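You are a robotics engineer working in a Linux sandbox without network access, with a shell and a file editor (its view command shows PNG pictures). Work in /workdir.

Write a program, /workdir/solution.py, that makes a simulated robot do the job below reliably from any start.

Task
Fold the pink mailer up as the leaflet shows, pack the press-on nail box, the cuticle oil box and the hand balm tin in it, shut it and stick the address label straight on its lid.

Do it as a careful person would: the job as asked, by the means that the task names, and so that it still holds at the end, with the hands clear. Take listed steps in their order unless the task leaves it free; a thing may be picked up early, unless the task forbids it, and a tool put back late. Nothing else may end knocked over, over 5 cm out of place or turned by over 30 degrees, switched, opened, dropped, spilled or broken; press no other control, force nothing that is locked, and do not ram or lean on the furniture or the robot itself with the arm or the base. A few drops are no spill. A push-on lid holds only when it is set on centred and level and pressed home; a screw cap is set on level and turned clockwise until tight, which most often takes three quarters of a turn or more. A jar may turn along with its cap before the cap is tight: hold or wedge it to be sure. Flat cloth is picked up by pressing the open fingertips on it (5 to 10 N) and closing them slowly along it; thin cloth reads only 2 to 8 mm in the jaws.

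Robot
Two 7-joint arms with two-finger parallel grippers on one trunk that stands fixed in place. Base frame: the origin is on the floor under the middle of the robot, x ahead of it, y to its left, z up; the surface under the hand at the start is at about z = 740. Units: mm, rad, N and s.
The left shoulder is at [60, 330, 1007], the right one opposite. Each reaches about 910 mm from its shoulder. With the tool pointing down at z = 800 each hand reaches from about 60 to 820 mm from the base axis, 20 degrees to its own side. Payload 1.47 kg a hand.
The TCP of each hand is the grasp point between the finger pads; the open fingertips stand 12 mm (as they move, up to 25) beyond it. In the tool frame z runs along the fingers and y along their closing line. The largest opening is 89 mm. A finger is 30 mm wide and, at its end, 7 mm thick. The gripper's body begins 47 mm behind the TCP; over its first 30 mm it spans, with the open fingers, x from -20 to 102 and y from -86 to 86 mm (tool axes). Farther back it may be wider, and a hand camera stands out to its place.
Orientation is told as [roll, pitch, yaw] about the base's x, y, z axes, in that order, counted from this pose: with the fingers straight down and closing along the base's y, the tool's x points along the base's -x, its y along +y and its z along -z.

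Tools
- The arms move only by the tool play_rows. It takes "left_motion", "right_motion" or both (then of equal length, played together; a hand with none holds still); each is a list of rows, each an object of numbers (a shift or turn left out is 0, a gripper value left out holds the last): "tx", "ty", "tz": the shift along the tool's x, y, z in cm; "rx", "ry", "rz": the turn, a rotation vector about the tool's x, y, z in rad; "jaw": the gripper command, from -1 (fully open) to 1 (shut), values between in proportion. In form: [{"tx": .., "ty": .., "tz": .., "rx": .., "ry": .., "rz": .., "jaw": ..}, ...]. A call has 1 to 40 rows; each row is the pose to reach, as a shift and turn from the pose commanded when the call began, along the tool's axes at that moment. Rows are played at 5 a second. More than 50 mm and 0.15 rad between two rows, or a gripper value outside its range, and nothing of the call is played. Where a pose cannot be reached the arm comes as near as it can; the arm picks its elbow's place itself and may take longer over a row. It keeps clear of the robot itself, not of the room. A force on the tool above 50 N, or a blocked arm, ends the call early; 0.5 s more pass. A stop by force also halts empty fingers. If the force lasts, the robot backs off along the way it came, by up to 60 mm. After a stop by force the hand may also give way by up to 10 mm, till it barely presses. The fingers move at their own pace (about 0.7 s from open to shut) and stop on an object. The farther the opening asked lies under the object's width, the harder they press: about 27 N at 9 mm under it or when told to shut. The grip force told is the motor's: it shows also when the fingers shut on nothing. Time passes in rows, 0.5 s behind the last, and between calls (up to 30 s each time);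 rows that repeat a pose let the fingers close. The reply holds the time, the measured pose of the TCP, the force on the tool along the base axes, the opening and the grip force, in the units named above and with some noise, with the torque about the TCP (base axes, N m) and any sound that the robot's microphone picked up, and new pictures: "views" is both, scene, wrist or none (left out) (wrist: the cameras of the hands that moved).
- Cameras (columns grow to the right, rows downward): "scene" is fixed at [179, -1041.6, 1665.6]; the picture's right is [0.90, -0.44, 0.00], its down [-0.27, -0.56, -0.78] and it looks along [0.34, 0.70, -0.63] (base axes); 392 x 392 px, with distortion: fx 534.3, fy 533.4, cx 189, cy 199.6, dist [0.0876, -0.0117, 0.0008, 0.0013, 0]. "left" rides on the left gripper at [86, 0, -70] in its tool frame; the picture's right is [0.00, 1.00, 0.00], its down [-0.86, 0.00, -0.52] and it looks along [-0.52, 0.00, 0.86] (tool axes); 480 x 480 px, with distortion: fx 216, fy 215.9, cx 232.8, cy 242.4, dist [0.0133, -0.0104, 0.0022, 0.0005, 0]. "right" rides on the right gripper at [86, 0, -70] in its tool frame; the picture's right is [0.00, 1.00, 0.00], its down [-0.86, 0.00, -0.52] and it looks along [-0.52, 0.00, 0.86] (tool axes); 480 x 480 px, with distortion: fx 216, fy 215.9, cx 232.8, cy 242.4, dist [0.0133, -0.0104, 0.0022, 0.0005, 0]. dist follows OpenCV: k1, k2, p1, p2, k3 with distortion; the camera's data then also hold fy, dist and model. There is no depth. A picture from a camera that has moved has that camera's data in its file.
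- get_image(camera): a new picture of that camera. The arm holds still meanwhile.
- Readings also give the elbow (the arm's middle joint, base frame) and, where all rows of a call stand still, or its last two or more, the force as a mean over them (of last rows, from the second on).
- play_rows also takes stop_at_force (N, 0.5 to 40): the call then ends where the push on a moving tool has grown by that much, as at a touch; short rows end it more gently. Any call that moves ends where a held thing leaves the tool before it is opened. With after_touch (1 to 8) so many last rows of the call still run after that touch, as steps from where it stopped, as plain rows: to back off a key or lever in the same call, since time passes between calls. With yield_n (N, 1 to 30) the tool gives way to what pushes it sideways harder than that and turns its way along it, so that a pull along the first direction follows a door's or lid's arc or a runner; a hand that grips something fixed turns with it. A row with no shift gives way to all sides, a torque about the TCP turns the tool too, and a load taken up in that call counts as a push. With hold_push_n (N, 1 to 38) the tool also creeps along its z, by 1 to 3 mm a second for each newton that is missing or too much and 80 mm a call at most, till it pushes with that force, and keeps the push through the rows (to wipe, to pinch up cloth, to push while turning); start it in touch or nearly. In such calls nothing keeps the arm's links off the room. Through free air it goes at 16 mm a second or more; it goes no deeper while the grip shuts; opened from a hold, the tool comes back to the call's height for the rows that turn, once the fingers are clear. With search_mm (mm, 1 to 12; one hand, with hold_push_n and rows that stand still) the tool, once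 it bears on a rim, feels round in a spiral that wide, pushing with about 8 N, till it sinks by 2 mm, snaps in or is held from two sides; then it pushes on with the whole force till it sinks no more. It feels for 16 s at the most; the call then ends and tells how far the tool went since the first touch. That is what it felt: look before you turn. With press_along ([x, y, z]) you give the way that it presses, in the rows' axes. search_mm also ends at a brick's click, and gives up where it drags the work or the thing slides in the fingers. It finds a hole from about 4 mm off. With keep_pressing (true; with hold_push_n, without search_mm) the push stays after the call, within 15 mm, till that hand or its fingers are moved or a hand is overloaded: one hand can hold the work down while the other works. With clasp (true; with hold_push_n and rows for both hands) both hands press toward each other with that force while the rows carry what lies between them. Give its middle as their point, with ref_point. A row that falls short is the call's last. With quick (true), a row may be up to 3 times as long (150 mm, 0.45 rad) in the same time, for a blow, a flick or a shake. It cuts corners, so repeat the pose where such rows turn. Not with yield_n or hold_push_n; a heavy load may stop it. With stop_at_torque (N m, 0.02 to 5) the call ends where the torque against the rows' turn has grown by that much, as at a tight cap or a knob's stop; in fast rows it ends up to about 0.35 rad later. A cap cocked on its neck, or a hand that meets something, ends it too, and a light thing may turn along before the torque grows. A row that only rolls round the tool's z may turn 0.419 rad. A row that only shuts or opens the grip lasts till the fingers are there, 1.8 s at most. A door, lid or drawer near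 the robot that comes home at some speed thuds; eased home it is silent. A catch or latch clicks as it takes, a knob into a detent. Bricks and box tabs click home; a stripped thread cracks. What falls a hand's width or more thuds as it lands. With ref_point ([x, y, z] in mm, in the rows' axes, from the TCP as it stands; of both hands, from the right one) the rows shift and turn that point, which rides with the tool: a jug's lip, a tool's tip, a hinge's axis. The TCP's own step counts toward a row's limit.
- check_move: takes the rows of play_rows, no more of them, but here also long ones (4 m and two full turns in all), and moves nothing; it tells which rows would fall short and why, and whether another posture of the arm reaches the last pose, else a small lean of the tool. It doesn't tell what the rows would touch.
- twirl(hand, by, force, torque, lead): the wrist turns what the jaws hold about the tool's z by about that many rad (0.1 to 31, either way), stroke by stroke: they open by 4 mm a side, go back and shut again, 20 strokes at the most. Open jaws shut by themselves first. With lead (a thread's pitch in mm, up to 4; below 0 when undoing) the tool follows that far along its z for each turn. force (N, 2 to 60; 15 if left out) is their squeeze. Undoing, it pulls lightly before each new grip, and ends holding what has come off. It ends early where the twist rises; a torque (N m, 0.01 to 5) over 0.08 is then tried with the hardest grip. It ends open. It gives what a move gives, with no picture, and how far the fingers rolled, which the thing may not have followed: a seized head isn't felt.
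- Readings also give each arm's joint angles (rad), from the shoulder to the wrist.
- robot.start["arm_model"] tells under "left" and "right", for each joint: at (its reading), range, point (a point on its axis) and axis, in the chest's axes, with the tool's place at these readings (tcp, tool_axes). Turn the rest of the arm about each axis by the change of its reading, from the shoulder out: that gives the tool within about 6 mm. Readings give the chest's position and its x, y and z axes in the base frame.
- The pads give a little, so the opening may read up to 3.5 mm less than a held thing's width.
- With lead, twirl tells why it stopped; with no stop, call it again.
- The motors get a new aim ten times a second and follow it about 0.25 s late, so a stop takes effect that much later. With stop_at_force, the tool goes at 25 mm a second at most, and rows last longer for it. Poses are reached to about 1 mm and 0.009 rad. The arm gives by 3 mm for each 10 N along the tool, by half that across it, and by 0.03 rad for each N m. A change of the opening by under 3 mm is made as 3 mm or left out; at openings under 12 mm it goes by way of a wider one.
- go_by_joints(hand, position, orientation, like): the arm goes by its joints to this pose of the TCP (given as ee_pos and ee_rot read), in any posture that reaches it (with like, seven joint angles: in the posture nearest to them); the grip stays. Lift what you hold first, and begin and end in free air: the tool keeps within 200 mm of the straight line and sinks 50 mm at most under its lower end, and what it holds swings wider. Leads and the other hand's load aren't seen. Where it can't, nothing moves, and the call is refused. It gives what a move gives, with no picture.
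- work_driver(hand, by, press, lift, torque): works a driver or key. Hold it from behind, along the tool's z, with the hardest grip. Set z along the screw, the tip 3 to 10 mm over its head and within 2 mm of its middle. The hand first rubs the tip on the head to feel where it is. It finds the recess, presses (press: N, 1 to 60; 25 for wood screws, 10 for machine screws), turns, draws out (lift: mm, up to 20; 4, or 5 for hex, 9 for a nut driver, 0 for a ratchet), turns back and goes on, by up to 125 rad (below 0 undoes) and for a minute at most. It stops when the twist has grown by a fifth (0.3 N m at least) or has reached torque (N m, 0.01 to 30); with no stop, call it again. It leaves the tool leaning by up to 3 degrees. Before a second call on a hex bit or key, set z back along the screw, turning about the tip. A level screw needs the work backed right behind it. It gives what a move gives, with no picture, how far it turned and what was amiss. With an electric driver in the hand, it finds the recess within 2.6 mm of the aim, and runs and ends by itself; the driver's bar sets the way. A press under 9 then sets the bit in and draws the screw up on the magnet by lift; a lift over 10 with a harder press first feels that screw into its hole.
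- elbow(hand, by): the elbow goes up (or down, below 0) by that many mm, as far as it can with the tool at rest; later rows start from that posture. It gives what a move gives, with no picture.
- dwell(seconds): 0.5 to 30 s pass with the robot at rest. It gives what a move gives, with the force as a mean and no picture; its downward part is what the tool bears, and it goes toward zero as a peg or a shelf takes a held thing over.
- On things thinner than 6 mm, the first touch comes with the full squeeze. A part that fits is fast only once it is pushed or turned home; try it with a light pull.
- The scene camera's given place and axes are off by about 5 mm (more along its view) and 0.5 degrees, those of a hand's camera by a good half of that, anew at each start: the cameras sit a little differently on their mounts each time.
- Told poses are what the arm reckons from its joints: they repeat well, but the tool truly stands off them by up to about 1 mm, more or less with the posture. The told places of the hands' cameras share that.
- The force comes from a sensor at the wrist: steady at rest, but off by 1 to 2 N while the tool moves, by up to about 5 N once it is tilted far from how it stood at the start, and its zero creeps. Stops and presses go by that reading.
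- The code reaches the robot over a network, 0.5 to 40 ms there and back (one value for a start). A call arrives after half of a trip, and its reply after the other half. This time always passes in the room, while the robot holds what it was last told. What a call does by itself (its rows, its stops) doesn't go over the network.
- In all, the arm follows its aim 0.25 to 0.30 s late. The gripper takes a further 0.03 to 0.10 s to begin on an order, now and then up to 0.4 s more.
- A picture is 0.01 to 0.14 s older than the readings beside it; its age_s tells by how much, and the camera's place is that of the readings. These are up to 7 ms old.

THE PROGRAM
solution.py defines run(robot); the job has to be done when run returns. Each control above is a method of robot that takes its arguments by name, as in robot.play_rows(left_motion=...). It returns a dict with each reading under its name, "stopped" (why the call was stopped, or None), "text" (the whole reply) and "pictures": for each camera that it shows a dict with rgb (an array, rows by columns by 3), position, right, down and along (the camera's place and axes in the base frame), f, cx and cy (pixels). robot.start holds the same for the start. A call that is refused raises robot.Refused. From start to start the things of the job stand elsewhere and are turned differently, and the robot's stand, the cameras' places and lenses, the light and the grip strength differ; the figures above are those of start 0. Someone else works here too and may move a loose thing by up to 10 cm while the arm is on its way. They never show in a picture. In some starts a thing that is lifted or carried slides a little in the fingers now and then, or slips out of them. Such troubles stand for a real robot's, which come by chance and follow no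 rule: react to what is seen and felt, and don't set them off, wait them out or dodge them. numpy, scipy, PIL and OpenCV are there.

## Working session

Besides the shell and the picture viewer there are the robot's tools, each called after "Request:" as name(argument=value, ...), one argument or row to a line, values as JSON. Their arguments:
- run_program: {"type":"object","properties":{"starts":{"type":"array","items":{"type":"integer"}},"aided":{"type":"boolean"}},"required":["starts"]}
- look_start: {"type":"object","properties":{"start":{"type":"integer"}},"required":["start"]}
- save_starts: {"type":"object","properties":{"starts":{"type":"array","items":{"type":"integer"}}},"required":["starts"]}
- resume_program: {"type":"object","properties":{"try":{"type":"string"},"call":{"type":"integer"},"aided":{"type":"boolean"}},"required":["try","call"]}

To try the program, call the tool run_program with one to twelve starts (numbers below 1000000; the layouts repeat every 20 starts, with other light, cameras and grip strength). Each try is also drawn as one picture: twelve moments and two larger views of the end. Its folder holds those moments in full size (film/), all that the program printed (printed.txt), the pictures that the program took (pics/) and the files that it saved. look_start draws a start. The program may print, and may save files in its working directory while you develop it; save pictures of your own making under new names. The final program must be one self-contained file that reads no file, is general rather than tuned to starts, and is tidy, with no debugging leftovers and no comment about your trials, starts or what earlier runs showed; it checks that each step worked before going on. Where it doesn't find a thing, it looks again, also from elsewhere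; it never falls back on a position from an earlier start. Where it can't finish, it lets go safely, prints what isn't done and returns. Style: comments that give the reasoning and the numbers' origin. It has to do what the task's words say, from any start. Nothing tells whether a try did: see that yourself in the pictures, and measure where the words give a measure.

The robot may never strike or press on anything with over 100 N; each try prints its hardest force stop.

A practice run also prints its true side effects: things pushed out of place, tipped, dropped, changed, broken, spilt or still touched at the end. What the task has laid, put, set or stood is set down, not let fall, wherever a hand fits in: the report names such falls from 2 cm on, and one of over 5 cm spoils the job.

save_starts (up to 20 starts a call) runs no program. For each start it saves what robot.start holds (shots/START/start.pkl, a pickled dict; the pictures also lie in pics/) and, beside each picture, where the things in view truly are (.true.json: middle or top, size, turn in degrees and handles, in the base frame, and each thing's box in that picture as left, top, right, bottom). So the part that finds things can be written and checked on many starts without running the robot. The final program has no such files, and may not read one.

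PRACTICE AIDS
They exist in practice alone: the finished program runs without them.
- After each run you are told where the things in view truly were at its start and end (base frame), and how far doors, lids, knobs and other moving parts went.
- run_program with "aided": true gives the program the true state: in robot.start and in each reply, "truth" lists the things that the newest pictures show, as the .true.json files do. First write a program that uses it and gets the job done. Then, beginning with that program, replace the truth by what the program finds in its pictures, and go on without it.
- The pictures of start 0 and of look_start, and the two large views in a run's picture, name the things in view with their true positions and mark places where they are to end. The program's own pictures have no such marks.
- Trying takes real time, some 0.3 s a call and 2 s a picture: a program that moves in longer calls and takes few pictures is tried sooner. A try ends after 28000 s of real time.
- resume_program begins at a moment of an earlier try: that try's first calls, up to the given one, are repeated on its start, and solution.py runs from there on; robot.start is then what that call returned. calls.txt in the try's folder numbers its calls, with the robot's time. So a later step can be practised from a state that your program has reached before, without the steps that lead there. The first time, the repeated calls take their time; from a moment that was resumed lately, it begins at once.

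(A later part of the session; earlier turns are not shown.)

```bash
cd /workdir; ls; wc -l src/*
```

```text
cam.py
crop.py
dev.py
dv.py
edges.json
edges.py
geo.py
kin.py
lc.py
lg.sh
lib0.py
m_exp.py
m_exp_full.py
m_fw.py
m_label_exp.py
m_survey.py
mk.py
mont.py
ov.py
pics
pr.sh
runs
shots
side2d.py
solution.py
src
start0
truth.py
v
x_cal.py
zoom.py
  257 src/a_base.py
  210 src/b_vision.py
   93 src/c_models.py
  130 src/d_bench.py
  304 src/e_fold.py
  134 src/f_pack.py
  137 src/g_shut.py
   99 src/h_label.py
   25 src/y_main.py
   70 src/z_dev.py
 1459 total
```

```bash
cd /workdir; cat src/a_base.py; cat mk.py
```

```text
import re
from typing import NamedTuple, Optional

import cv2
import numpy as np
from scipy.spatial.transform import Rotation

X, Y, Z = np.eye(3)
LEFT, RIGHT = -1, 1                      # a side is also the sign of u on that side of the mailer
NAME = {LEFT: "left", RIGHT: "right"}


class Trouble(Exception):
    """A step did not work and there is no way left to mend it."""


class Slipped(Trouble):
    """What was being carried has left the fingers."""

    def __init__(self):
        super().__init__("the thing in the hand slipped out")


# ---------------------------------------------------------------- geometry

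def vec(*parts):
    return np.array(parts, float)


def unit(v):
    return np.asarray(v, float) / np.linalg.norm(v)


def cos_sin(deg):
    return np.cos(np.radians(deg)), np.sin(np.radians(deg))


def rot(axis, deg):
    return cv2.Rodrigues(unit(axis) * np.radians(deg))[0]


def rotvec(R):
    return Rotation.from_matrix(R).as_rotvec()


def aim(along, camera_side):
    """Tool axes with the fingers pointing `along` and the camera towards `camera_side`."""
    z = unit(along)
    x = unit(camera_side - z * (z @ camera_side))
    return np.c_[x, np.cross(z, x), z]


DOWN = aim(-Z, -X)                       # the orientation that the robot calls [0, 0, 0]
OPEN = 89.0
WRIST, REACH = 247.0, 680.0              # from the TCP back to the wrist; the arm's 725 mm to it, less a margin


def upright(side, yaw):
    """Fingers down, with the camera towards the robot (0), the other hand (90) or outwards (270)."""
    return rot(Z, -side * yaw) @ DOWN


def tip_length(gap):
    """How far the fingertips stand beyond the TCP: they swing on 58.8 mm links, 25 at the most."""
    return 25.0 - 58.8 + np.sqrt(58.8 ** 2 - (gap / 2 - 8) ** 2)


class Pose(NamedTuple):
    """A pose of the TCP and the opening to ask for (None leaves the fingers alone)."""
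    p: np.ndarray
    R: np.ndarray
    gap: Optional[float] = None

    def shifted(self, by):
        return self._replace(p=self.p + by)

    def raised(self, mm):
        return self.shifted(Z * mm)

    def backed(self, mm):
        return self.shifted(-self.R[:, 2] * mm)

    def opened(self, gap):
        return self._replace(gap=gap)

    def turned(self, axis, point, deg):
        R = rot(axis, deg)
        return Pose(point + R @ (self.p - point), R @ self.R, self.gap)


def tips_at(point, R, gap):
    """The pose that puts the middle between the fingertips at `point`."""
    return Pose(np.asarray(point, float) - R[:, 2] * tip_length(gap), R, gap)


class Frame:
    """A level frame: origin and turn about the vertical. Calling it maps a pose to the base."""

    def __init__(self, origin, yaw):
        self.origin, self.yaw, self.R = np.asarray(origin, float), float(yaw), rot(Z, yaw)

    def __call__(self, pose):
        return Pose(self.origin + self.R @ pose.p, self.R @ pose.R, pose.gap)

    def local(self, pose):
        return Pose(self.R.T @ (pose.p - self.origin), self.R.T @ pose.R, pose.gap)

    def point(self, *uvw):
        return self.origin + self.R @ vec(*uvw)

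    def way(self, *uvw):
        return self.R @ vec(*uvw)


def between(keys, steps):
    """The rows of `keys` with `steps` equal steps from each to the next, without the first."""
    keys = np.array(keys, float)
    return [a + (b - a) * (i + 1) / steps for a, b in zip(keys, keys[1:]) for i in range(steps)]


# ---------------------------------------------------------------- the arms

class Arms:
    """Both arms, driven by absolute poses. Paths and goals are dicts keyed by side."""

    ROW_MM, ROW_RAD = 48.0, 0.145        # just inside what play_rows allows between two rows

    def __init__(self, robot):
        self.robot, self.reply, self.heard, self.carrying = robot, robot.start, "", False
        self.at = {side: self.measured(side) for side in NAME}
        chest, axes = vec(*robot.start["chest position"]), np.array(robot.start["chest axes"])
        self.shoulder = {side: chest + robot.start["arm_model"][NAME[side]]["point"][1] @ axes for side in NAME}

    def reading(self, side, what):
        return np.array(self.reply[f"{NAME[side]}_{what}"], float)

    def measured(self, side):
        R = Rotation.from_euler("xyz", self.reading(side, "ee_rot")).as_matrix() @ DOWN
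        return Pose(self.reading(side, "ee_pos"), R)

    def gap(self, side):
        return float(self.reading(side, "grip_width"))

    def take(self, reply):
        self.reply = reply
        self.heard += " ".join(line for line in reply["text"].split("\n") if "heard" in line)

    def rows(self, side, poses):
        start, rows = self.at[side], []
        for pose in poses:
            numbers = np.r_[start.R.T @ (pose.p - start.p) / 10, rotvec(start.R.T @ pose.R)]
            rows.append(dict(zip(("tx", "ty", "tz", "rx", "ry", "rz"), map(float, numbers))))
            if pose.gap is not None:
                rows[-1]["jaw"] = float(np.clip(1 - 2 * pose.gap / OPEN, -1, 1))
        return rows

    def subdivided(self, paths, mm, rad):
        out = {side: [self.at[side]] for side in paths}
        for goals in zip(*paths.values()):
            legs = [(out[side], out[side][-1], goal, rotvec(out[side][-1].R.T @ goal.R))
                    for side, goal in zip(paths, goals)]
            n = max(max(np.linalg.norm(b.p - a.p) / mm, np.linalg.norm(turn) / rad, 1)
                    for _, a, b, turn in legs)
            n = int(np.ceil(n))
            for path, a, b, turn in legs:
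                path += [Pose(a.p + (b.p - a.p) * t, a.R @ cv2.Rodrigues(turn * t)[0], b.gap)
                         for t in np.arange(1, n + 1) / n]
        return {side: path[1:] for side, path in out.items()}

    def play(self, paths, step=ROW_MM, **options):
        """Follow the paths. Returns True if a touch (stop_at_force) ended them early."""
        paths = self.subdivided(paths, step, self.ROW_RAD)
        while paths:
            part = {side: path[:40] for side, path in paths.items()}
            motions = {f"{NAME[side]}_motion": self.rows(side, path) for side, path in part.items()}
            self.take(self.robot.play_rows(**motions, **options))
            stopped, text = self.reply["stopped"], self.reply["text"]
            short = [float(mm) for mm in re.findall(r"short by ([\d.]+) mm", text)]
            for side, path in part.items():
                lost = stopped or short or "hold_push_n" in options
                self.at[side] = self.measured(side) if lost else path[-1].opened(None)
            for side in NAME:
                # A hand that gave way or crept has a new aim; once it is free, that is where it is.
                free = np.linalg.norm(self.reading(side, "force")) < 3
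                if free and np.linalg.norm(self.measured(side).p - self.at[side].p) > 2.5:
                    self.at[side] = self.measured(side)
            done = 40
            if stopped and "held thing left" in stopped and self.carrying:
                raise Slipped()
            elif stopped and "held thing left" in stopped:
                # Card that springs off a finger also counts as a thing leaving the hand.
                done = int(re.search(r"stopped in row (\d+)", text).group(1)) - 1
            elif stopped and "stop_at_force" in options:
                return True
            elif stopped:
                raise Trouble(f"a move was stopped: {stopped}")
            paths = {side: path[done:] for side, path in paths.items() if path[done:]}
            paths = paths and self.subdivided(paths, self.ROW_MM, self.ROW_RAD)
        return False

    def move(self, side, *poses, **options):
        return self.play({side: poses}, **options)

    def grip(self, side, gap, rows=5):
        """Work the fingers in place and tell the opening at which they end."""
        self.move(side, *[self.at[side].opened(gap)] * rows)
        return self.gap(side)

    @staticmethod
    def lean_and_yaw(R, near):
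        """Split an orientation into a lean from the vertical and the yaw nearest to `near`."""
        axis = np.cross(-Z, R[:, 2])
        lean = axis / max(np.linalg.norm(axis), 1e-9) * np.arctan2(np.linalg.norm(axis), -R[2, 2])
        level = cv2.Rodrigues(-lean)[0] @ R @ DOWN.T
        return lean, near + (np.degrees(np.arctan2(level[1, 0], level[0, 0])) - near + 180) % 360 - 180

    def fly(self, goals):
        """Go straight through free air, turning the way round that keeps the wrist off its stop.
        The last joint is at its middle with the camera pointing away from the shoulder, which over
        the table is a yaw of about 150 degrees for the left hand and -150 for the right."""
        ends = {}
        for side, goal in goals.items():
            wrist = np.degrees(self.reading(side, "joint angles")[6])
            ends[side] = (self.at[side], *self.lean_and_yaw(self.at[side].R, -side * (150 + wrist)),
                          goal, *self.lean_and_yaw(goal.R, -side * 150))
        n = max(max(np.linalg.norm(b.p - a.p) / 45, 1,
                    np.hypot(np.linalg.norm(lean1 - lean0), np.radians(yaw1 - yaw0)) / 0.135)
                for a, lean0, yaw0, b, lean1, yaw1 in ends.values())
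        n = int(np.ceil(n))
        self.play({side: [Pose(a.p + (b.p - a.p) * t,
                               cv2.Rodrigues(lean0 + (lean1 - lean0) * t)[0]
                               @ rot(Z, yaw0 + (yaw1 - yaw0) * t) @ DOWN, b.gap)
                          for t in np.arange(1, n + 1) / n]
                   for side, (a, lean0, yaw0, b, lean1, yaw1) in ends.items()})
        for side in goals:
            # Turns of the wrist drag the elbow inwards, where it would meet the other arm.
            inwards = side * unit(np.cross(Z, self.at[side].backed(WRIST).p - self.shoulder[side]))
            if (self.reading(side, "elbow") - self.shoulder[side]) @ inwards > 80:
                self.take(self.robot.elbow(hand=NAME[side], by=200))

    def eased(self, side, pose):
        """The pose, leant about its fingertips towards the shoulder if the arm would be stretched."""
        to_wrist = pose.backed(WRIST).p - self.shoulder[side]
        excess = max(np.linalg.norm(to_wrist) - REACH, 0)
        return pose.turned(np.cross(to_wrist, Z), pose.backed(-tip_length(pose.gap)).p, np.degrees(excess / WRIST))

    def press(self, side, newtons, keep=False):
        """Creep straight down until the hand pushes with that force."""
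        along = [float(c) for c in self.at[side].R.T @ -Z]
        self.take(self.robot.play_rows(**{f"{NAME[side]}_motion": [{}] * 6}, hold_push_n=newtons,
                                       press_along=along, keep_pressing=keep))
        self.at[side] = self.measured(side)

    def ease(self, side):
        """Give way until the load is gone: the arm yields 0.3 mm/N along the tool, half that across."""
        R = self.at[side].R
        self.move(side, self.at[side].shifted(R @ (R.T @ self.reading(side, "force") * (0.15, 0.15, 0.3))))
import sys,glob,pickle
# mk.py [final] | [last=N] [try step]
a=sys.argv[1:]
parts=sorted(glob.glob('/workdir/src/[a-y]_*.py')); s=''.join(open(f).read() for f in parts)
if a[:1]!=['final']:
    d=open('/workdir/src/z_dev.py').read()
    for x in [x for x in a if x.startswith('last=')]: d=d.replace('LAST = None','LAST = '+x[5:]); a.remove(x)
    if a:
        run=sorted(glob.glob('/workdir/runs/%s*'%a[0]))[-1]; st=pickle.load(open(run+'/states.pkl','rb'))[int(a[1])]
        d=d.replace('#RESUME','RESUME = %r'%st); print(run,'call',pickle.loads(st)[1])
    s+=d
open('/workdir/solution.py','w').write(s); compile(s,'s','exec')
```

```bash
cd /workdir; cat src/b_vision.py src/c_models.py
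```

```text
# ---------------------------------------------------------------- seeing
# Everything is found the same way. A model is a dict of numbers that a `shape` turns into flat
# faces, with their corners counter-clockwise as seen from outside. It is laid over the hand cameras'
# pictures: first coarsely by its colour, then to a fraction of a pixel by its outline on the table.

class Colour(NamedTuple):
    """A range of hue in degrees with the least saturation; no hue at all stands for white."""
    low: Optional[float] = None
    high: Optional[float] = None
    saturation: float = 0.0


WOOD, WHITE = Colour(18, 37, 0.3), Colour()
PINK, PURPLE = Colour(-18, 17, 0.16), Colour(-110, -35, 0.22)
YELLOW, TEAL = Colour(36, 60, 0.52), Colour(135, 200, 0.2)


class View:
    """One picture of a hand camera. `mount` is that camera's shift (mm) and turn (degrees) from
    its told place, in its own axes; all views of one camera share the array."""

    def __init__(self, picture, mount):
        self.camera, self.mount = picture, mount
        self.position = np.asarray(picture["position"], float)
        self.axes = np.array([picture["right"], picture["down"], picture["along"]], float)
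        self.rgb = cv2.GaussianBlur(np.asarray(picture["rgb"], np.float32), (0, 0), 0.7)
        self.rgb[int(picture["cy"] + 0.69 * picture["f"]):] = 1     # the gripper's own white body
        r, g, b = self.rgb.transpose(2, 0, 1)
        self.chroma = r - (g + b) / 2 + 0.866j * (g - b)
        self.hue = np.degrees(np.angle(self.chroma))
        self.value = self.rgb.max(2)
        self.saturation = 1 - self.rgb.min(2) / np.maximum(self.value, 1)

    def mask(self, colour):
        if colour.low is None:
            return (self.saturation < 0.24) & (self.value > 0.62 * np.percentile(self.value, 99.5))
        return (((self.hue - colour.low) % 360 < colour.high - colour.low)
                & (self.saturation > colour.saturation) & (self.value > 50))

    def votes(self, colour):
        """1 on the colour, -1 on the table, 0 on whatever may hide either."""
        return np.where(self.mask(colour), 1.0, -1.0 * self.mask(WOOD))

    def contrast(self, colour, region):
        """A picture that is low on the thing and high beside it. For a coloured thing it is the
        part of each pixel's colour across the thing's own hue: zero on the thing, on its grey cut
        edges and under glare, whatever the light."""
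        if colour.low is None:
            return -self.rgb[..., 2]
        own = np.angle(self.chroma[region].sum())
        return (self.chroma * np.exp(-1j * own)).imag * np.sign(np.sin(np.radians(28) - own))

    def project(self, points):
        q = (points - self.position) @ self.axes.T
        q = q @ cv2.Rodrigues(np.radians(self.mount[3:]))[0].T + self.mount[:3]
        x, y = (q[:, :2] / np.maximum(q[:, 2:], 15)).T
        k1, k2, p1, p2, k3 = self.camera["dist"]
        r2 = np.minimum(x * x + y * y, 2.5)              # the lens formula holds only in the picture
        radial = 1 + r2 * (k1 + r2 * (k2 + r2 * k3))
        xc, yc = np.clip(x, -1.3, 1.3), np.clip(y, -1.3, 1.3)
        xd = x * radial + 2 * p1 * xc * yc + p2 * (r2 + 2 * xc * xc)
        yd = y * radial + 2 * p2 * xc * yc + p1 * (r2 + 2 * yc * yc)
        f = self.camera["f"]
        return np.c_[f * xd + self.camera["cx"], self.camera.get("fy", f) * yd + self.camera["cy"]]

    def on_plane(self, image, centre, height, half, cell):
        """`image` as it lies on a level plane: rows along x, columns along y, 0 where unseen."""
        steps = np.arange(-half, half + 1) * cell
        x, y = np.meshgrid(centre[0] + steps, centre[1] + steps, indexing="ij")
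        points = np.c_[x.ravel(), y.ravel(), np.full(x.size, height)]
        return sample(image, self.project(points).reshape(*x.shape, 2))

    def sees(self, face):
        return np.cross(face, np.roll(face, -1, 0)).sum(0) @ (self.position - face[0]) > 0

    def silhouette(self, faces):
        mask = np.zeros(self.value.shape, np.uint8)
        for face in filter(self.sees, faces):
            cv2.fillPoly(mask, [np.round(self.project(face) * 16).astype(np.int32)], 1, shift=4)
        return mask


def sample(image, pixels):
    pixels = pixels.astype(np.float32)
    return cv2.remap(image.astype(np.float32), pixels[..., 0], pixels[..., 1], cv2.INTER_LINEAR)


def search(views, shape, model, colour, height, span, yaws, cell=3.0):
    """Slide and turn the model over the plane at `height`. Returns the best model and its score:
    1 if the colour fills its silhouette and there is none around it."""
    centre, best = (model["x"], model["y"]), (-1.0, model)
    corners = np.vstack(shape(model))
    own = int((np.hypot(*(corners[:, :2] - centre).T).max() + 25) / cell)
    half = own + int(span / cell)
    votes = np.array([view.on_plane(view.votes(colour), centre, height, half, cell) for view in views])
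    seen = votes.sum(0) / np.maximum(np.abs(votes).sum(0), len(views) ** 0.5)
    eye = views[0].position
    for yaw in yaws:
        inside = np.zeros((2 * own + 1, 2 * own + 1), np.uint8)
        for face in shape({**model, "yaw": yaw}):
            flat = eye + (face - eye) * ((height - eye[2]) / np.minimum(face[:, 2:] - eye[2], -20))
            cv2.fillPoly(inside, [np.round((flat[:, :2] - centre) / cell + own)[:, ::-1].astype(np.int32)], 1)
        ring = cv2.dilate(inside, np.ones((9, 9), np.uint8)) - inside
        weights = (inside / inside.sum() - ring / ring.sum()).astype(np.float32) / 2
        _, score, _, (j, i) = cv2.minMaxLoc(cv2.matchTemplate(seen, weights, cv2.TM_CCORR))
        if score > best[0]:
            best = score, {**model, "yaw": yaw, "x": centre[0] + (i + own - half) * cell,
                           "y": centre[1] + (j + own - half) * cell}
    return best[1], best[0]


def edge_points(faces, spacing):
    """Points along all edges, as a matrix that makes them from the corners, and one for the edges."""
    rows, first = [], 0
    for face in faces:
        for i, length in enumerate(np.linalg.norm(np.roll(face, -1, 0) - face, axis=1)):
            n = int(length / spacing + 0.7)
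            rows += [(first + i, first + (i + 1) % len(face), (k + 0.5) / n) for k in range(n)]
        first += len(face)
    a, b, t = np.array(rows).T
    start, end = np.eye(first)[a.astype(int)], np.eye(first)[b.astype(int)]
    return start + (end - start) * t[:, None], end - start


def find_outline(view, faces, mix, edges, colour, reach):
    """Look up to `reach` pixels to both sides of the model's outline for the true one. Returns which
    edge points have a match, the outward normals and the matches in the picture."""
    corners = np.vstack(faces)
    points = mix @ corners
    pixels = view.project(points)
    along = view.project(points + 0.01 * edges @ corners) - pixels
    normals = along[:, ::-1] * (1, -1) / np.maximum(np.linalg.norm(along, axis=1), 1e-9)[:, None]
    silhouette, own = view.silhouette(faces), view.mask(colour)
    cover = sample(silhouette, pixels[:, None] + vec(-1.8, 1.8)[:, None] * normals[:, None])
    normals *= np.where(cover[:, :1] > cover[:, 1:], 1, -1)
    in_sight = mix @ np.repeat([view.sees(face) for face in faces], [len(face) for face in faces]) > 0.5
    in_sight &= (pixels.min(1) > reach + 5) & (pixels.max(1) < len(own) - reach - 5)
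    chosen = np.flatnonzero(in_sight & (np.abs(cover[:, 0] - cover[:, 1]) > 0.8))
    if not len(chosen) or not (own & (silhouette > 0)).any():
        return chosen[:0], normals[:0], pixels[:0]
    steps = np.arange(-reach - 6, reach + 6.1, 0.5)
    lines = pixels[chosen, None] + steps[:, None] * normals[chosen, None]
    level = sample(view.contrast(colour, own & (silhouette > 0)), lines)
    inner = sample(own, lines) > 0.5
    outer = sample(~own if colour.low is None else view.mask(WOOD) & ~own, lines) > 0.5

    def beside(a, by):
        return a[:, 12 + by:len(steps) - 12 + by]

    # An edge has the thing within 6 pixels on one side and the table on the other. The fingers and
    # the other hand are neither, so what they hide drops out.
    rise = (beside(level, 2) - beside(level, -2)) * (beside(outer, 5) & beside(outer, 8)
                                                     & (beside(inner, -5) | beside(inner, -11)))
    peak = rise.argmax(1)
    near = np.take_along_axis(np.gradient(level, axis=1), peak[:, None] + np.arange(8, 17), 1)
    near = np.maximum(near - 0.25 * near.max(1, keepdims=True), 0) + 1e-9
    offset = steps[peak + 12] + near @ np.arange(-4, 5) / near.sum(1) / 2
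    found = rise.max(1) > 3
    chosen = chosen[found]
    return chosen, normals[chosen], pixels[chosen] + offset[found, None] * normals[chosen]


def fit(views, shape, model, free, colour, mounts=(), spacing=6.0, reaches=(10, 6, 3, 2, 2)):
    """Fit the numbers named in `free` (name: how far off it may be), and the given camera mounts,
    to the outline. Returns the model and the length of outline, in mm a view, that agrees with it."""
    names = list(free)
    spread = np.r_[list(free.values()), [2, 2, 4, 0.3, 0.3, 0.3] * len(mounts)]
    prior = np.r_[[model[name] for name in names], np.zeros(6 * len(mounts))]
    x = np.concatenate([prior[:len(names)], *mounts])

    def applied(x):
        for mount, values in zip(mounts, x[len(names):].reshape(-1, 6)):
            mount[:] = values
        return {**model, **dict(zip(names, x))}

    def misses(x):
        corners = np.vstack(shape(applied(x)))
        return np.concatenate([((view.project(mix[chosen] @ corners) - pixels) * normals).sum(1)
                               for view, (chosen, normals, pixels) in zip(views, matches)])

    mix, edges = edge_points(shape(model), spacing)
    for reach in reaches:
        faces = shape(applied(x))
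        matches = [find_outline(view, faces, mix, edges, colour, reach) for view in views]
        miss = misses(x)
        slopes = np.array([(misses(x + 0.01 * row) - miss) / 0.01 for row in np.eye(len(x))]).T
        step = np.zeros(len(x))
        for scale in np.linspace(reach, 0.2 * reach + 0.2, 6):
            # Neighbouring points share their errors, so each counts as if 2 pixels uncertain.
            weights = 0.25 / (1 + ((miss + slopes @ step) / scale) ** 2)
            step = -np.linalg.solve(slopes.T * weights @ slopes + np.diag(spread ** -2.0),
                                    slopes.T @ (weights * miss) + (x - prior) / spread ** 2)
        x = x + step
    agreeing = (np.abs(misses(x)) < 1.0).sum()
    return applied(x), agreeing * spacing / len(views)


def likeness(views, faces, colour):
    """How well a silhouette and the patch of that colour under it agree: 1 at best. Walls in deep
    shade take on the table's colour, so only wood in the light counts against it."""
    both = either = 0
    for view in views:
        silhouette, own, wood = view.silhouette(faces) > 0, view.mask(colour), view.mask(WOOD)
        _, patches = cv2.connectedComponents(own.astype(np.uint8))
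        own = np.isin(patches, patches[silhouette & own])
        lit = wood & (view.value > 0.75 * np.median(np.append(view.value[wood], 0)))
        both, either = both + (own & silhouette).sum(), either + (own | silhouette & lit).sum()
    return both / max(either, 1)


# ---------------------------------------------------------------- the things
# The mailer's frame: origin on the table under the middle of its floor, u to the right, v towards
# the lid, w up. Sizes are those of the flat blank; creases turn about the middle of the card.

CARD = 2.6
MID = CARD / 2
WALL_V, BACK_V, LID_V = 59.0, 118.0, 232.0       # creases: front and back wall, lid, tuck flap
EAR_U, WING_U = 94.8, 87.5                       # creases of the ears and of the lid's wings
OUTER_U, TOP_U, INNER_U = 98.2, 157.4, 164.0     # the three creases of a double side wall
FRONT, BACK = -1, 1                              # the sign of v at that end

EAR = [(EAR_U, 61.2), (147, 61.2), (150, 64), (150, 100.3), (124.5, 113.9), (EAR_U, 116.3)]
WING = [(WING_U, 120), (100, 124), (114, 134), (126.3, 149), (137, 168), (137, 208.7), (WING_U, 226)]
FLAP = [(82.6, LID_V), (82.6, 268), (77, 278.5), (66, 285.5)]
INNER = [(INNER_U, 56.2), (221.3, 53.7), (221.3, 41), (224, 39), (224, 21), (221.3, 19)]
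FLAT = {"front": 0.0, "back": 0.0, "lid": 0.0, "flap": 0.0,
        **{(part, side): 0.0 for part in ("front ear", "back ear", "outer", "top", "inner", "wing")
           for side in NAME}}


def frame_of(model):
    return Frame((model["x"], model["y"], model["z"]), model["yaw"])


def mailer_shape(model):
    """Both faces of every panel, for a model with the mailer's place and its creases' angles. The
    cut edges are left out: they show the brown flutes and pass for the table."""
    faces = []

    def panel(parent, axis, through, deg, outline):
        R, point = rot(axis, deg), vec(*through, MID)
        placed = parent[0] @ R, parent[0] @ (point - R @ point) + parent[1]
        turn = int(np.sign(cv2.contourArea(np.float32(outline), oriented=True)))
        for w, corners in ((0, outline[::-turn]), (CARD, outline[::turn])):
            faces.append(np.c_[corners, np.full(len(corners), w)] @ placed[0].T + placed[1])
        return placed

    def strip(u0, u1, v0, v1):
        return np.array([(u0, v0), (u1, v0), (u1, v1), (u0, v1)], float)

    frame = frame_of(model)
    floor = panel((frame.R, frame.origin), Z, (0, 0), 0, strip(-OUTER_U, OUTER_U, -WALL_V, WALL_V))
    front = panel(floor, -X, (0, -WALL_V), model["front"], strip(-EAR_U, EAR_U, -BACK_V, -WALL_V))
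    back = panel(floor, X, (0, WALL_V), model["back"], strip(-EAR_U, EAR_U, WALL_V, BACK_V))
    lid = panel(back, X, (0, BACK_V), model["lid"], strip(-WING_U, WING_U, BACK_V, LID_V))
    panel(lid, X, (0, LID_V), model["flap"], np.r_[FLAP, FLAP[::-1] * vec(-1, 1)])
    for s in NAME:
        up, mirror = -s * Y, vec(s, 1)
        outer = panel(floor, up, (s * OUTER_U, 0), model["outer", s], strip(OUTER_U, TOP_U, -60.3, 60.3) * mirror)
        top = panel(outer, up, (s * TOP_U, 0), model["top", s], strip(TOP_U, INNER_U, -56.2, 56.2) * mirror)
        panel(top, up, (s * INNER_U, 0), model["inner", s], np.r_[INNER, INNER[::-1] * vec(1, -1)] * mirror)
        panel(front, up, (s * EAR_U, 0), model["front ear", s], EAR * vec(s, -1))
        panel(back, up, (s * EAR_U, 0), model["back ear", s], EAR * mirror)
        panel(lid, up, (s * WING_U, 0), model["wing", s], WING * mirror)
    return faces


class Block(NamedTuple):
    """A thing that is an upright prism of one colour; its long side is its u axis."""
    name: str
    colour: Colour
    length: float
    width: float
    height: float
    round: bool = False

    def outline(self):
        if self.round:
            return np.c_[cos_sin(np.arange(0, 360, 18))] * self.width / 2
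        return vec((1, 1), (-1, 1), (-1, -1), (1, -1)) * (self.length / 2, self.width / 2)

    def shape(self, model):
        frame = frame_of(model)
        foot = self.outline() @ frame.R[:, :2].T + frame.origin
        top = foot + Z * self.height
        sides = [vec(foot[i - 1], foot[i], top[i], top[i - 1]) for i in range(len(foot))]
        return [top] + (sides if self.height else [])

    def border(self, model):
        """Points all round its top."""
        top = self.shape(model)[0]
        return edge_points([top], 5)[0] @ top


NAILS = Block("press-on nail box", PURPLE, 85, 52, 17)
OIL = Block("cuticle oil box", YELLOW, 80, 26, 20)
TIN = Block("hand balm tin", TEAL, 50, 50, 18, round=True)
GOODS = NAILS, OIL, TIN
LABEL = Block("address label", WHITE, 96, 64, 0)
FEEDER = Block("label feeder", None, 120, 118, 75)
FEEDER_BEHIND = 51.0                             # from the label's middle to the feeder's
```

```bash
cd /workdir; cat src/d_bench.py src/y_main.py src/z_dev.py
```

```text
# ---------------------------------------------------------------- the bench

# The wrist's yaw, and how far ahead of, beside and above the blank's middle the hands look from.
SURVEY = [(25, 40, 150, 270), (110, 0, 175, 200), (190, -40, 150, 270), (270, 0, 150, 170), (280, 40, 110, 280)]


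class Bench:
    """What is known of the table and the things on it, and the looking that keeps it up to date."""

    def __init__(self, robot):
        self.robot, self.arms = robot, Arms(robot)
        self.mounts = {side: np.zeros(6) for side in NAME}
        # Until the blank has been seen: the middle of the room that both hands reach.
        self.mailer = {**FLAT, "x": 520.0, "y": 0.0, "z": 740.0, "yaw": -90.0}
        self.edge, self.things, self.holder = None, {}, None

    @property
    def box(self):
        return frame_of(self.mailer)

    def look(self, *sides):
        return [View(self.robot.get_image(camera=NAME[side])["pictures"][NAME[side]], self.mounts[side])
                for side in sides]

    def survey(self):
        """Find the blank, the table's edge and the other things, and calibrate both cameras.
        Seen with the wrist turned four ways and from two heights, the blank's known outline tells
        each camera's error from the blank's own place and from the height of the table."""
        def coarsely(views):
            model, score = search(views, mailer_shape, self.mailer, PINK, self.mailer["z"], 320,
                                  range(-150, -29, 4), cell=4)
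            self.mailer = model if score > 0.6 else self.mailer

        coarsely([View(self.robot.start["pictures"][NAME[side]], self.mounts[side]) for side in NAME])
        for extra in (0, 30, 60):
            views, x, y = [], min(self.mailer["x"], 520), np.clip(self.mailer["y"], -120, 120)
            for yaw, ahead, aside, height in SURVEY:
                place = vec(x + ahead, y, self.mailer["z"] + height + extra)
                self.arms.fly({s: Pose(place - s * aside * Y, upright(s, yaw), 60) for s in NAME})
                views += self.look(LEFT, RIGHT)
            coarsely(views)
            model, agreeing = fit(views, mailer_shape, self.mailer, dict(x=10, y=10, z=1, yaw=5), PINK,
                                  list(self.mounts.values()))
            if agreeing > 600:
                self.mailer, self.edge = model, table_edge(views, model)
                for block, u in ((LABEL, 320), *((good, -280) for good in GOODS)):
                    x, y, z = self.box.point(u, 50, FEEDER.height * (block is LABEL))
                    self.things[block] = dict(x=x, y=y, z=z, yaw=-90.0)
                    self.find(block, views, 300)
                return
        raise Trouble("the flat mailer was not found")

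    def find(self, block, views, span):
        """Look for a thing up to `span` from where it was last seen, and tell if it is there."""
        model = self.things[block]
        yaws = [0] if block.round else range(-180, 0, 10)
        model, _ = search(views, block.shape, model, block.colour, model["z"] + block.height, span, yaws)
        model, agreeing = fit(views, block.shape, model, dict(x=10, y=10, yaw=10), block.colour, spacing=4)
        found = agreeing > 0.6 * block.length and likeness(views, block.shape(model), block.colour) > 0.6
        if found:
            self.things[block] = model
        return found

    def see_mailer(self, sides, angles=None):
        """Measure the mailer's place and the named creases (name: how far off it may be)."""
        views, free = self.look(*sides), {"x": 5, "y": 5, "yaw": 3, **(angles or {})}
        for attempt in range(3):
            model, agreeing = fit(views, mailer_shape, self.mailer, free, PINK)
            if likeness(views, mailer_shape(model), PINK) > 0.85 and agreeing > 150:
                self.mailer = model
                return views
            # It isn't where it was left: search around, and then once more with new pictures.
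            views = self.look(*sides) if attempt else views
            yaws = self.mailer["yaw"] + np.arange(-44, 45, 4)
            self.mailer, _ = search(views[:1], mailer_shape, self.mailer, PINK, self.mailer["z"], 130, yaws)
        raise Trouble("the mailer does not look as it should")

    def hover(self, side, yaw, gap=OPEN, out=235):
        """Wait above the table, `out` from the mailer's middle. The wrist turns at 235 mm, where
        the camera swings clear of the lid and of the other hand."""
        _, now = self.arms.lean_and_yaw(self.arms.at[side].R, -side * 150)
        stops = [(235, np.clip(-side * now, 25, 280)), (235, yaw)] if abs(-side * now - yaw) > 90 else []
        for u, turn in dict.fromkeys(stops + [(out, yaw)]):
            self.arms.fly({side: Pose(self.box.point(side * u, -20, 210), upright(side, turn), gap)})

    def inspect(self, side, yaw, angles):
        """Bring that hand's camera close and measure the mailer with both cameras."""
        self.hover(side, yaw, out=140)
        return self.see_mailer([side, -side], angles)

    def roomiest(self, body, xs, wish, tall=(), low=()):
        """Where to put the mailer, square to the robot. The rectangles (u0, u1, v0, v1) of its `body`
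        must keep off everything on the way there; of the room for the hands, `low` must be clear of
        everything and `tall` of the feeder. A nudge does the goods no harm, so they count less; with
        room to spare, the place nearest to `wish` wins."""
        places = np.stack(np.meshgrid(xs, np.arange(-220, 221, 5.0)), -1).reshape(-1, 2)
        cost = 0.003 * ((places - wish) ** 2).sum(1)
        now, label = self.box, frame_of(self.things[LABEL])
        feeder = dict(zip("xyz", label.point(0, FEEDER_BEHIND, -FEEDER.height)), yaw=label.yaw)
        for block, model in {**self.things, FEEDER: feeder}.items():
            points, depths = block.border(model)[:, :2], []
            for t in (0.25, 0.5, 0.75, 1):
                offsets = points - (now.origin[:2] * (1 - t) + places * t)[:, None]
                u, v = (offsets @ rot(Z, now.yaw * (1 - t) - 90 * t)[:2, :2]).T
                room = [] if t < 1 else [*low] if block in GOODS else [*low, *tall]
                depths += [np.min([u - u0, u1 - u, v - v0, v1 - v], 0).max(0) for u0, u1, v0, v1 in body + room]
            cost += (0.1 if block in GOODS else 1.0) * np.maximum(np.max(depths, 0) + 15, 0) ** 2
        return Frame((*places[cost.argmin()], self.mailer["z"]), -90)

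    def slide(self, side, goal):
        """Slide the mailer to `goal` with the hand that grips it, 1 mm up so that it doesn't bind."""
        pose = goal(self.box.local(self.arms.at[side]))
        self.arms.move(side, self.arms.at[side].raised(1), pose.raised(1), pose, step=20)
        self.mailer.update(x=goal.origin[0], y=goal.origin[1], yaw=goal.yaw)


def table_edge(views, blank):
    """The x of the table's front edge: where the dark floor turns to bright wood, before the blank."""
    centre, half, cell, found = (blank["x"] - 170, blank["y"]), 100, 2.0, []
    for view in views:
        wood = view.on_plane(view.mask(WOOD) * view.value, centre, blank["z"], half, cell)
        value = view.on_plane(view.value, centre, blank["z"], half, cell)
        rise = np.median((wood[3:] - value[:-3]) * (value[:-3] > 0), axis=1)
        if rise.max() > 20:
            found.append(centre[0] + (rise.argmax() + 1.5 - half) * cell)
    if not found:
        raise Trouble("the table's edge was not found")
    return float(np.median(found))


# ---------------------------------------------------------------- the job

STEPS = [("find the things", Bench.survey),
         ("raise the front wall", raise_front_wall),
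         ("raise the back wall", crease_back_wall),
         ("fold the right ears in", fold_right_ears),
         ("fold the left ears in", fold_left_ears),
         ("roll the left side wall", roll_left_side),
         ("roll the right side wall", roll_right_side),
         ("pack the goods", pack_goods),
         ("fold the lid's flaps", crease_lid),
         ("shut the lid", shut_lid),
         ("stick the label on", stick_label)]


def run(robot):
    bench = Bench(robot)
    for number, (_, step) in enumerate(STEPS):
        try:
            step(bench)
        except (Trouble, robot.Refused) as trouble:
            print(f"Stopped: {trouble}. Not done: {', '.join(name for name, _ in STEPS[number:])}.")
            break


# ---- development only
import pickle, time, traceback
np.set_printoptions(precision=1, suppress=True, linewidth=170)
def log(*a):
    DEV.f.write(' '.join(map(str, a)) + '\n'); DEV.f.flush()
def short_angles(truth):
    return ' '.join('%s=%.0f' % (''.join(w[0] for w in t['name'].split()[2:]).upper(), t['now']) for n, t in sorted(truth.items()) if 'now' in t and abs(t['now']) > 1.5)
class Logged:
    def __init__(s, r):
        s.r = r; s.start = r.start; s.Refused = r.Refused; s.n = 0; s.pics = 0; s.truth = {t['name']: t for t in r.start.get('truth', [])}; s.fresh = {}; s.f = open('log.txt', 'w')
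    def __getattr__(s, name):
        def call(**kw):
            out = getattr(s.r, name)(**kw); s.n += 1
            s.fresh = {t['name']: t for t in out.get('truth', [])}; s.truth.update(s.fresh)
            notes = [l[:230] for l in out['text'].split('\n') if not l.startswith(('time', 'left_', 'right_', 'chest', 'left joints allow', 'right joints allow', 'stops so far', 'taken'))]
            where = '/'.join('%s:%d' % (f.name, f.lineno) for f in traceback.extract_stack()[:-1] if f.filename == traceback.extract_stack()[-1].filename and f.name not in ('run', 'play', 'move', 'call', 'w', '<listcomp>'))
            if name == 'get_image':
                s.pics += 1; s.f.write('#%d picture %s\n' % (s.n, kw['camera'])); return out
            s.f.write('#%d %s t=%s %s %s %s %s\n' % (s.n, where, out.get('time'), name.replace('play_rows', ''), ''.join('%s%d' % (k[0], len(v)) for k, v in kw.items() if k.endswith('motion')), ' '.join('%s=%s' % (k, v) for k, v in kw.items() if not k.endswith('motion') and k != 'press_along'), ('!! ' + ' | '.join(notes)) if notes else ''))
            if 'left_ee_pos' in out:
                s.f.write('     ' + ''.join(' %s %s F%s w%.1f/%.0f q%s' % (h[0], np.array(out[h + '_ee_pos']).round().astype(int), np.array(out[h + '_force']).round().astype(int), out[h + '_grip_width'], out[h + '_finger_force'], np.degrees(out[h + '_joint angles']).round().astype(int)) for h in ('left', 'right')) + '\n')
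            m = s.fresh.get('pink mailer')
            if s.fresh: s.f.write('      T %s %s\n' % (m and '(%d %d %d %d %d)' % (*m['centre'], m['yaw'], m['tilt']), short_angles(s.fresh)))
            s.f.flush()
            return out
        return call
_fit = fit
def fit(views, shape, model, free, colour, *a, **k):
    m, ag = _fit(views, shape, model, free, colour, *a, **k)
    name = 'pink mailer' if shape is mailer_shape else getattr(getattr(shape, '__self__', None), 'name', 'address label'); t = DEV.truth.get(name)
    err = t and np.array([m['x'] - t['centre'][0], m['y'] - t['centre'][1], (m['yaw'] - t['yaw'] + 90) % 180 - 90])
    log('FIT', name, 'agree %.0f' % ag, 'like', round(float(likeness(views, shape(m), colour)), 2), [round(float(likeness([v], shape(m), colour)), 2) for v in views] if len(views) == 2 else '', ' '.join('%s=%.1f' % (k if isinstance(k, str) else k[0] + '%+d' % k[1], m[k]) for k in free), 'ERR', err, short_angles(DEV.truth) if shape is mailer_shape else '')
    DEV.fits.append((DEV.n, name, m, [(v.position, v.mount.copy()) for v in views])) if hasattr(DEV, 'fits') else None
    return m, ag
_search = search
def search(views, shape, model, *a, **k):
    m, sc = _search(views, shape, model, *a, **k)
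    name = 'pink mailer' if shape is mailer_shape else shape.__self__.name; t = DEV.truth.get(name)
    log('SEARCH', name, 'score %.2f' % sc, 'moved', np.array([m['x'] - model['x'], m['y'] - model['y']]), 'ERR', t and np.array([m['x'] - t['centre'][0], m['y'] - t['centre'][1], (m['yaw'] - t['yaw'] + 90) % 180 - 90]), t and (t['centre'], t.get('tilt')))
    return m, sc
_room = Bench.roomiest
def w(self, *a, **k):
    F = _room(self, *a, **k); log('ROOM', F.origin); return F
Bench.roomiest = w
RESUME = None
#RESUME
def run(robot):
    global DEV
    DEV = Logged(robot); DEV.__dict__['fits'] = []; bench = Bench(DEV); first = 0; states = {}
    if RESUME:
        first, DEV.n, st, at = pickle.loads(RESUME); bench.__dict__.update(st)
        bench.things = {b: st['things'][b.name] for b in GOODS + (LABEL,) if b.name in st['things']}
        bench.arms.at = {s: Pose(*at[s]) for s in NAME}
    try:
        for number, (name, step) in list(enumerate(STEPS + [('end', lambda b: None)]))[first:LAST]:
            st = {k: v for k, v in bench.__dict__.items() if k not in ('robot', 'arms')}; st['things'] = {b.name: m for b, m in bench.things.items()}
            states[number] = pickle.dumps((number, DEV.n, st, {s: tuple(p) for s, p in bench.arms.at.items()})); pickle.dump(states, open('states.pkl', 'wb'))
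            log('==== STEP', number, name, 'call', DEV.n)
            step(bench)
            if number == 0: log('MOUNTS', bench.mounts, 'edge', bench.edge)
        print('DONE')
    except (Trouble, robot.Refused) as e:
        print('TROUBLE in', number, name, 'call', DEV.n, e); log('TROUBLE', e); bench.look(LEFT, RIGHT)
    except Exception as e:
        print('CRASH in', number, name, traceback.format_exc()[-600:])
    finally:
        pickle.dump(DEV.fits, open('fits.pkl', 'wb'))
LAST = None
```

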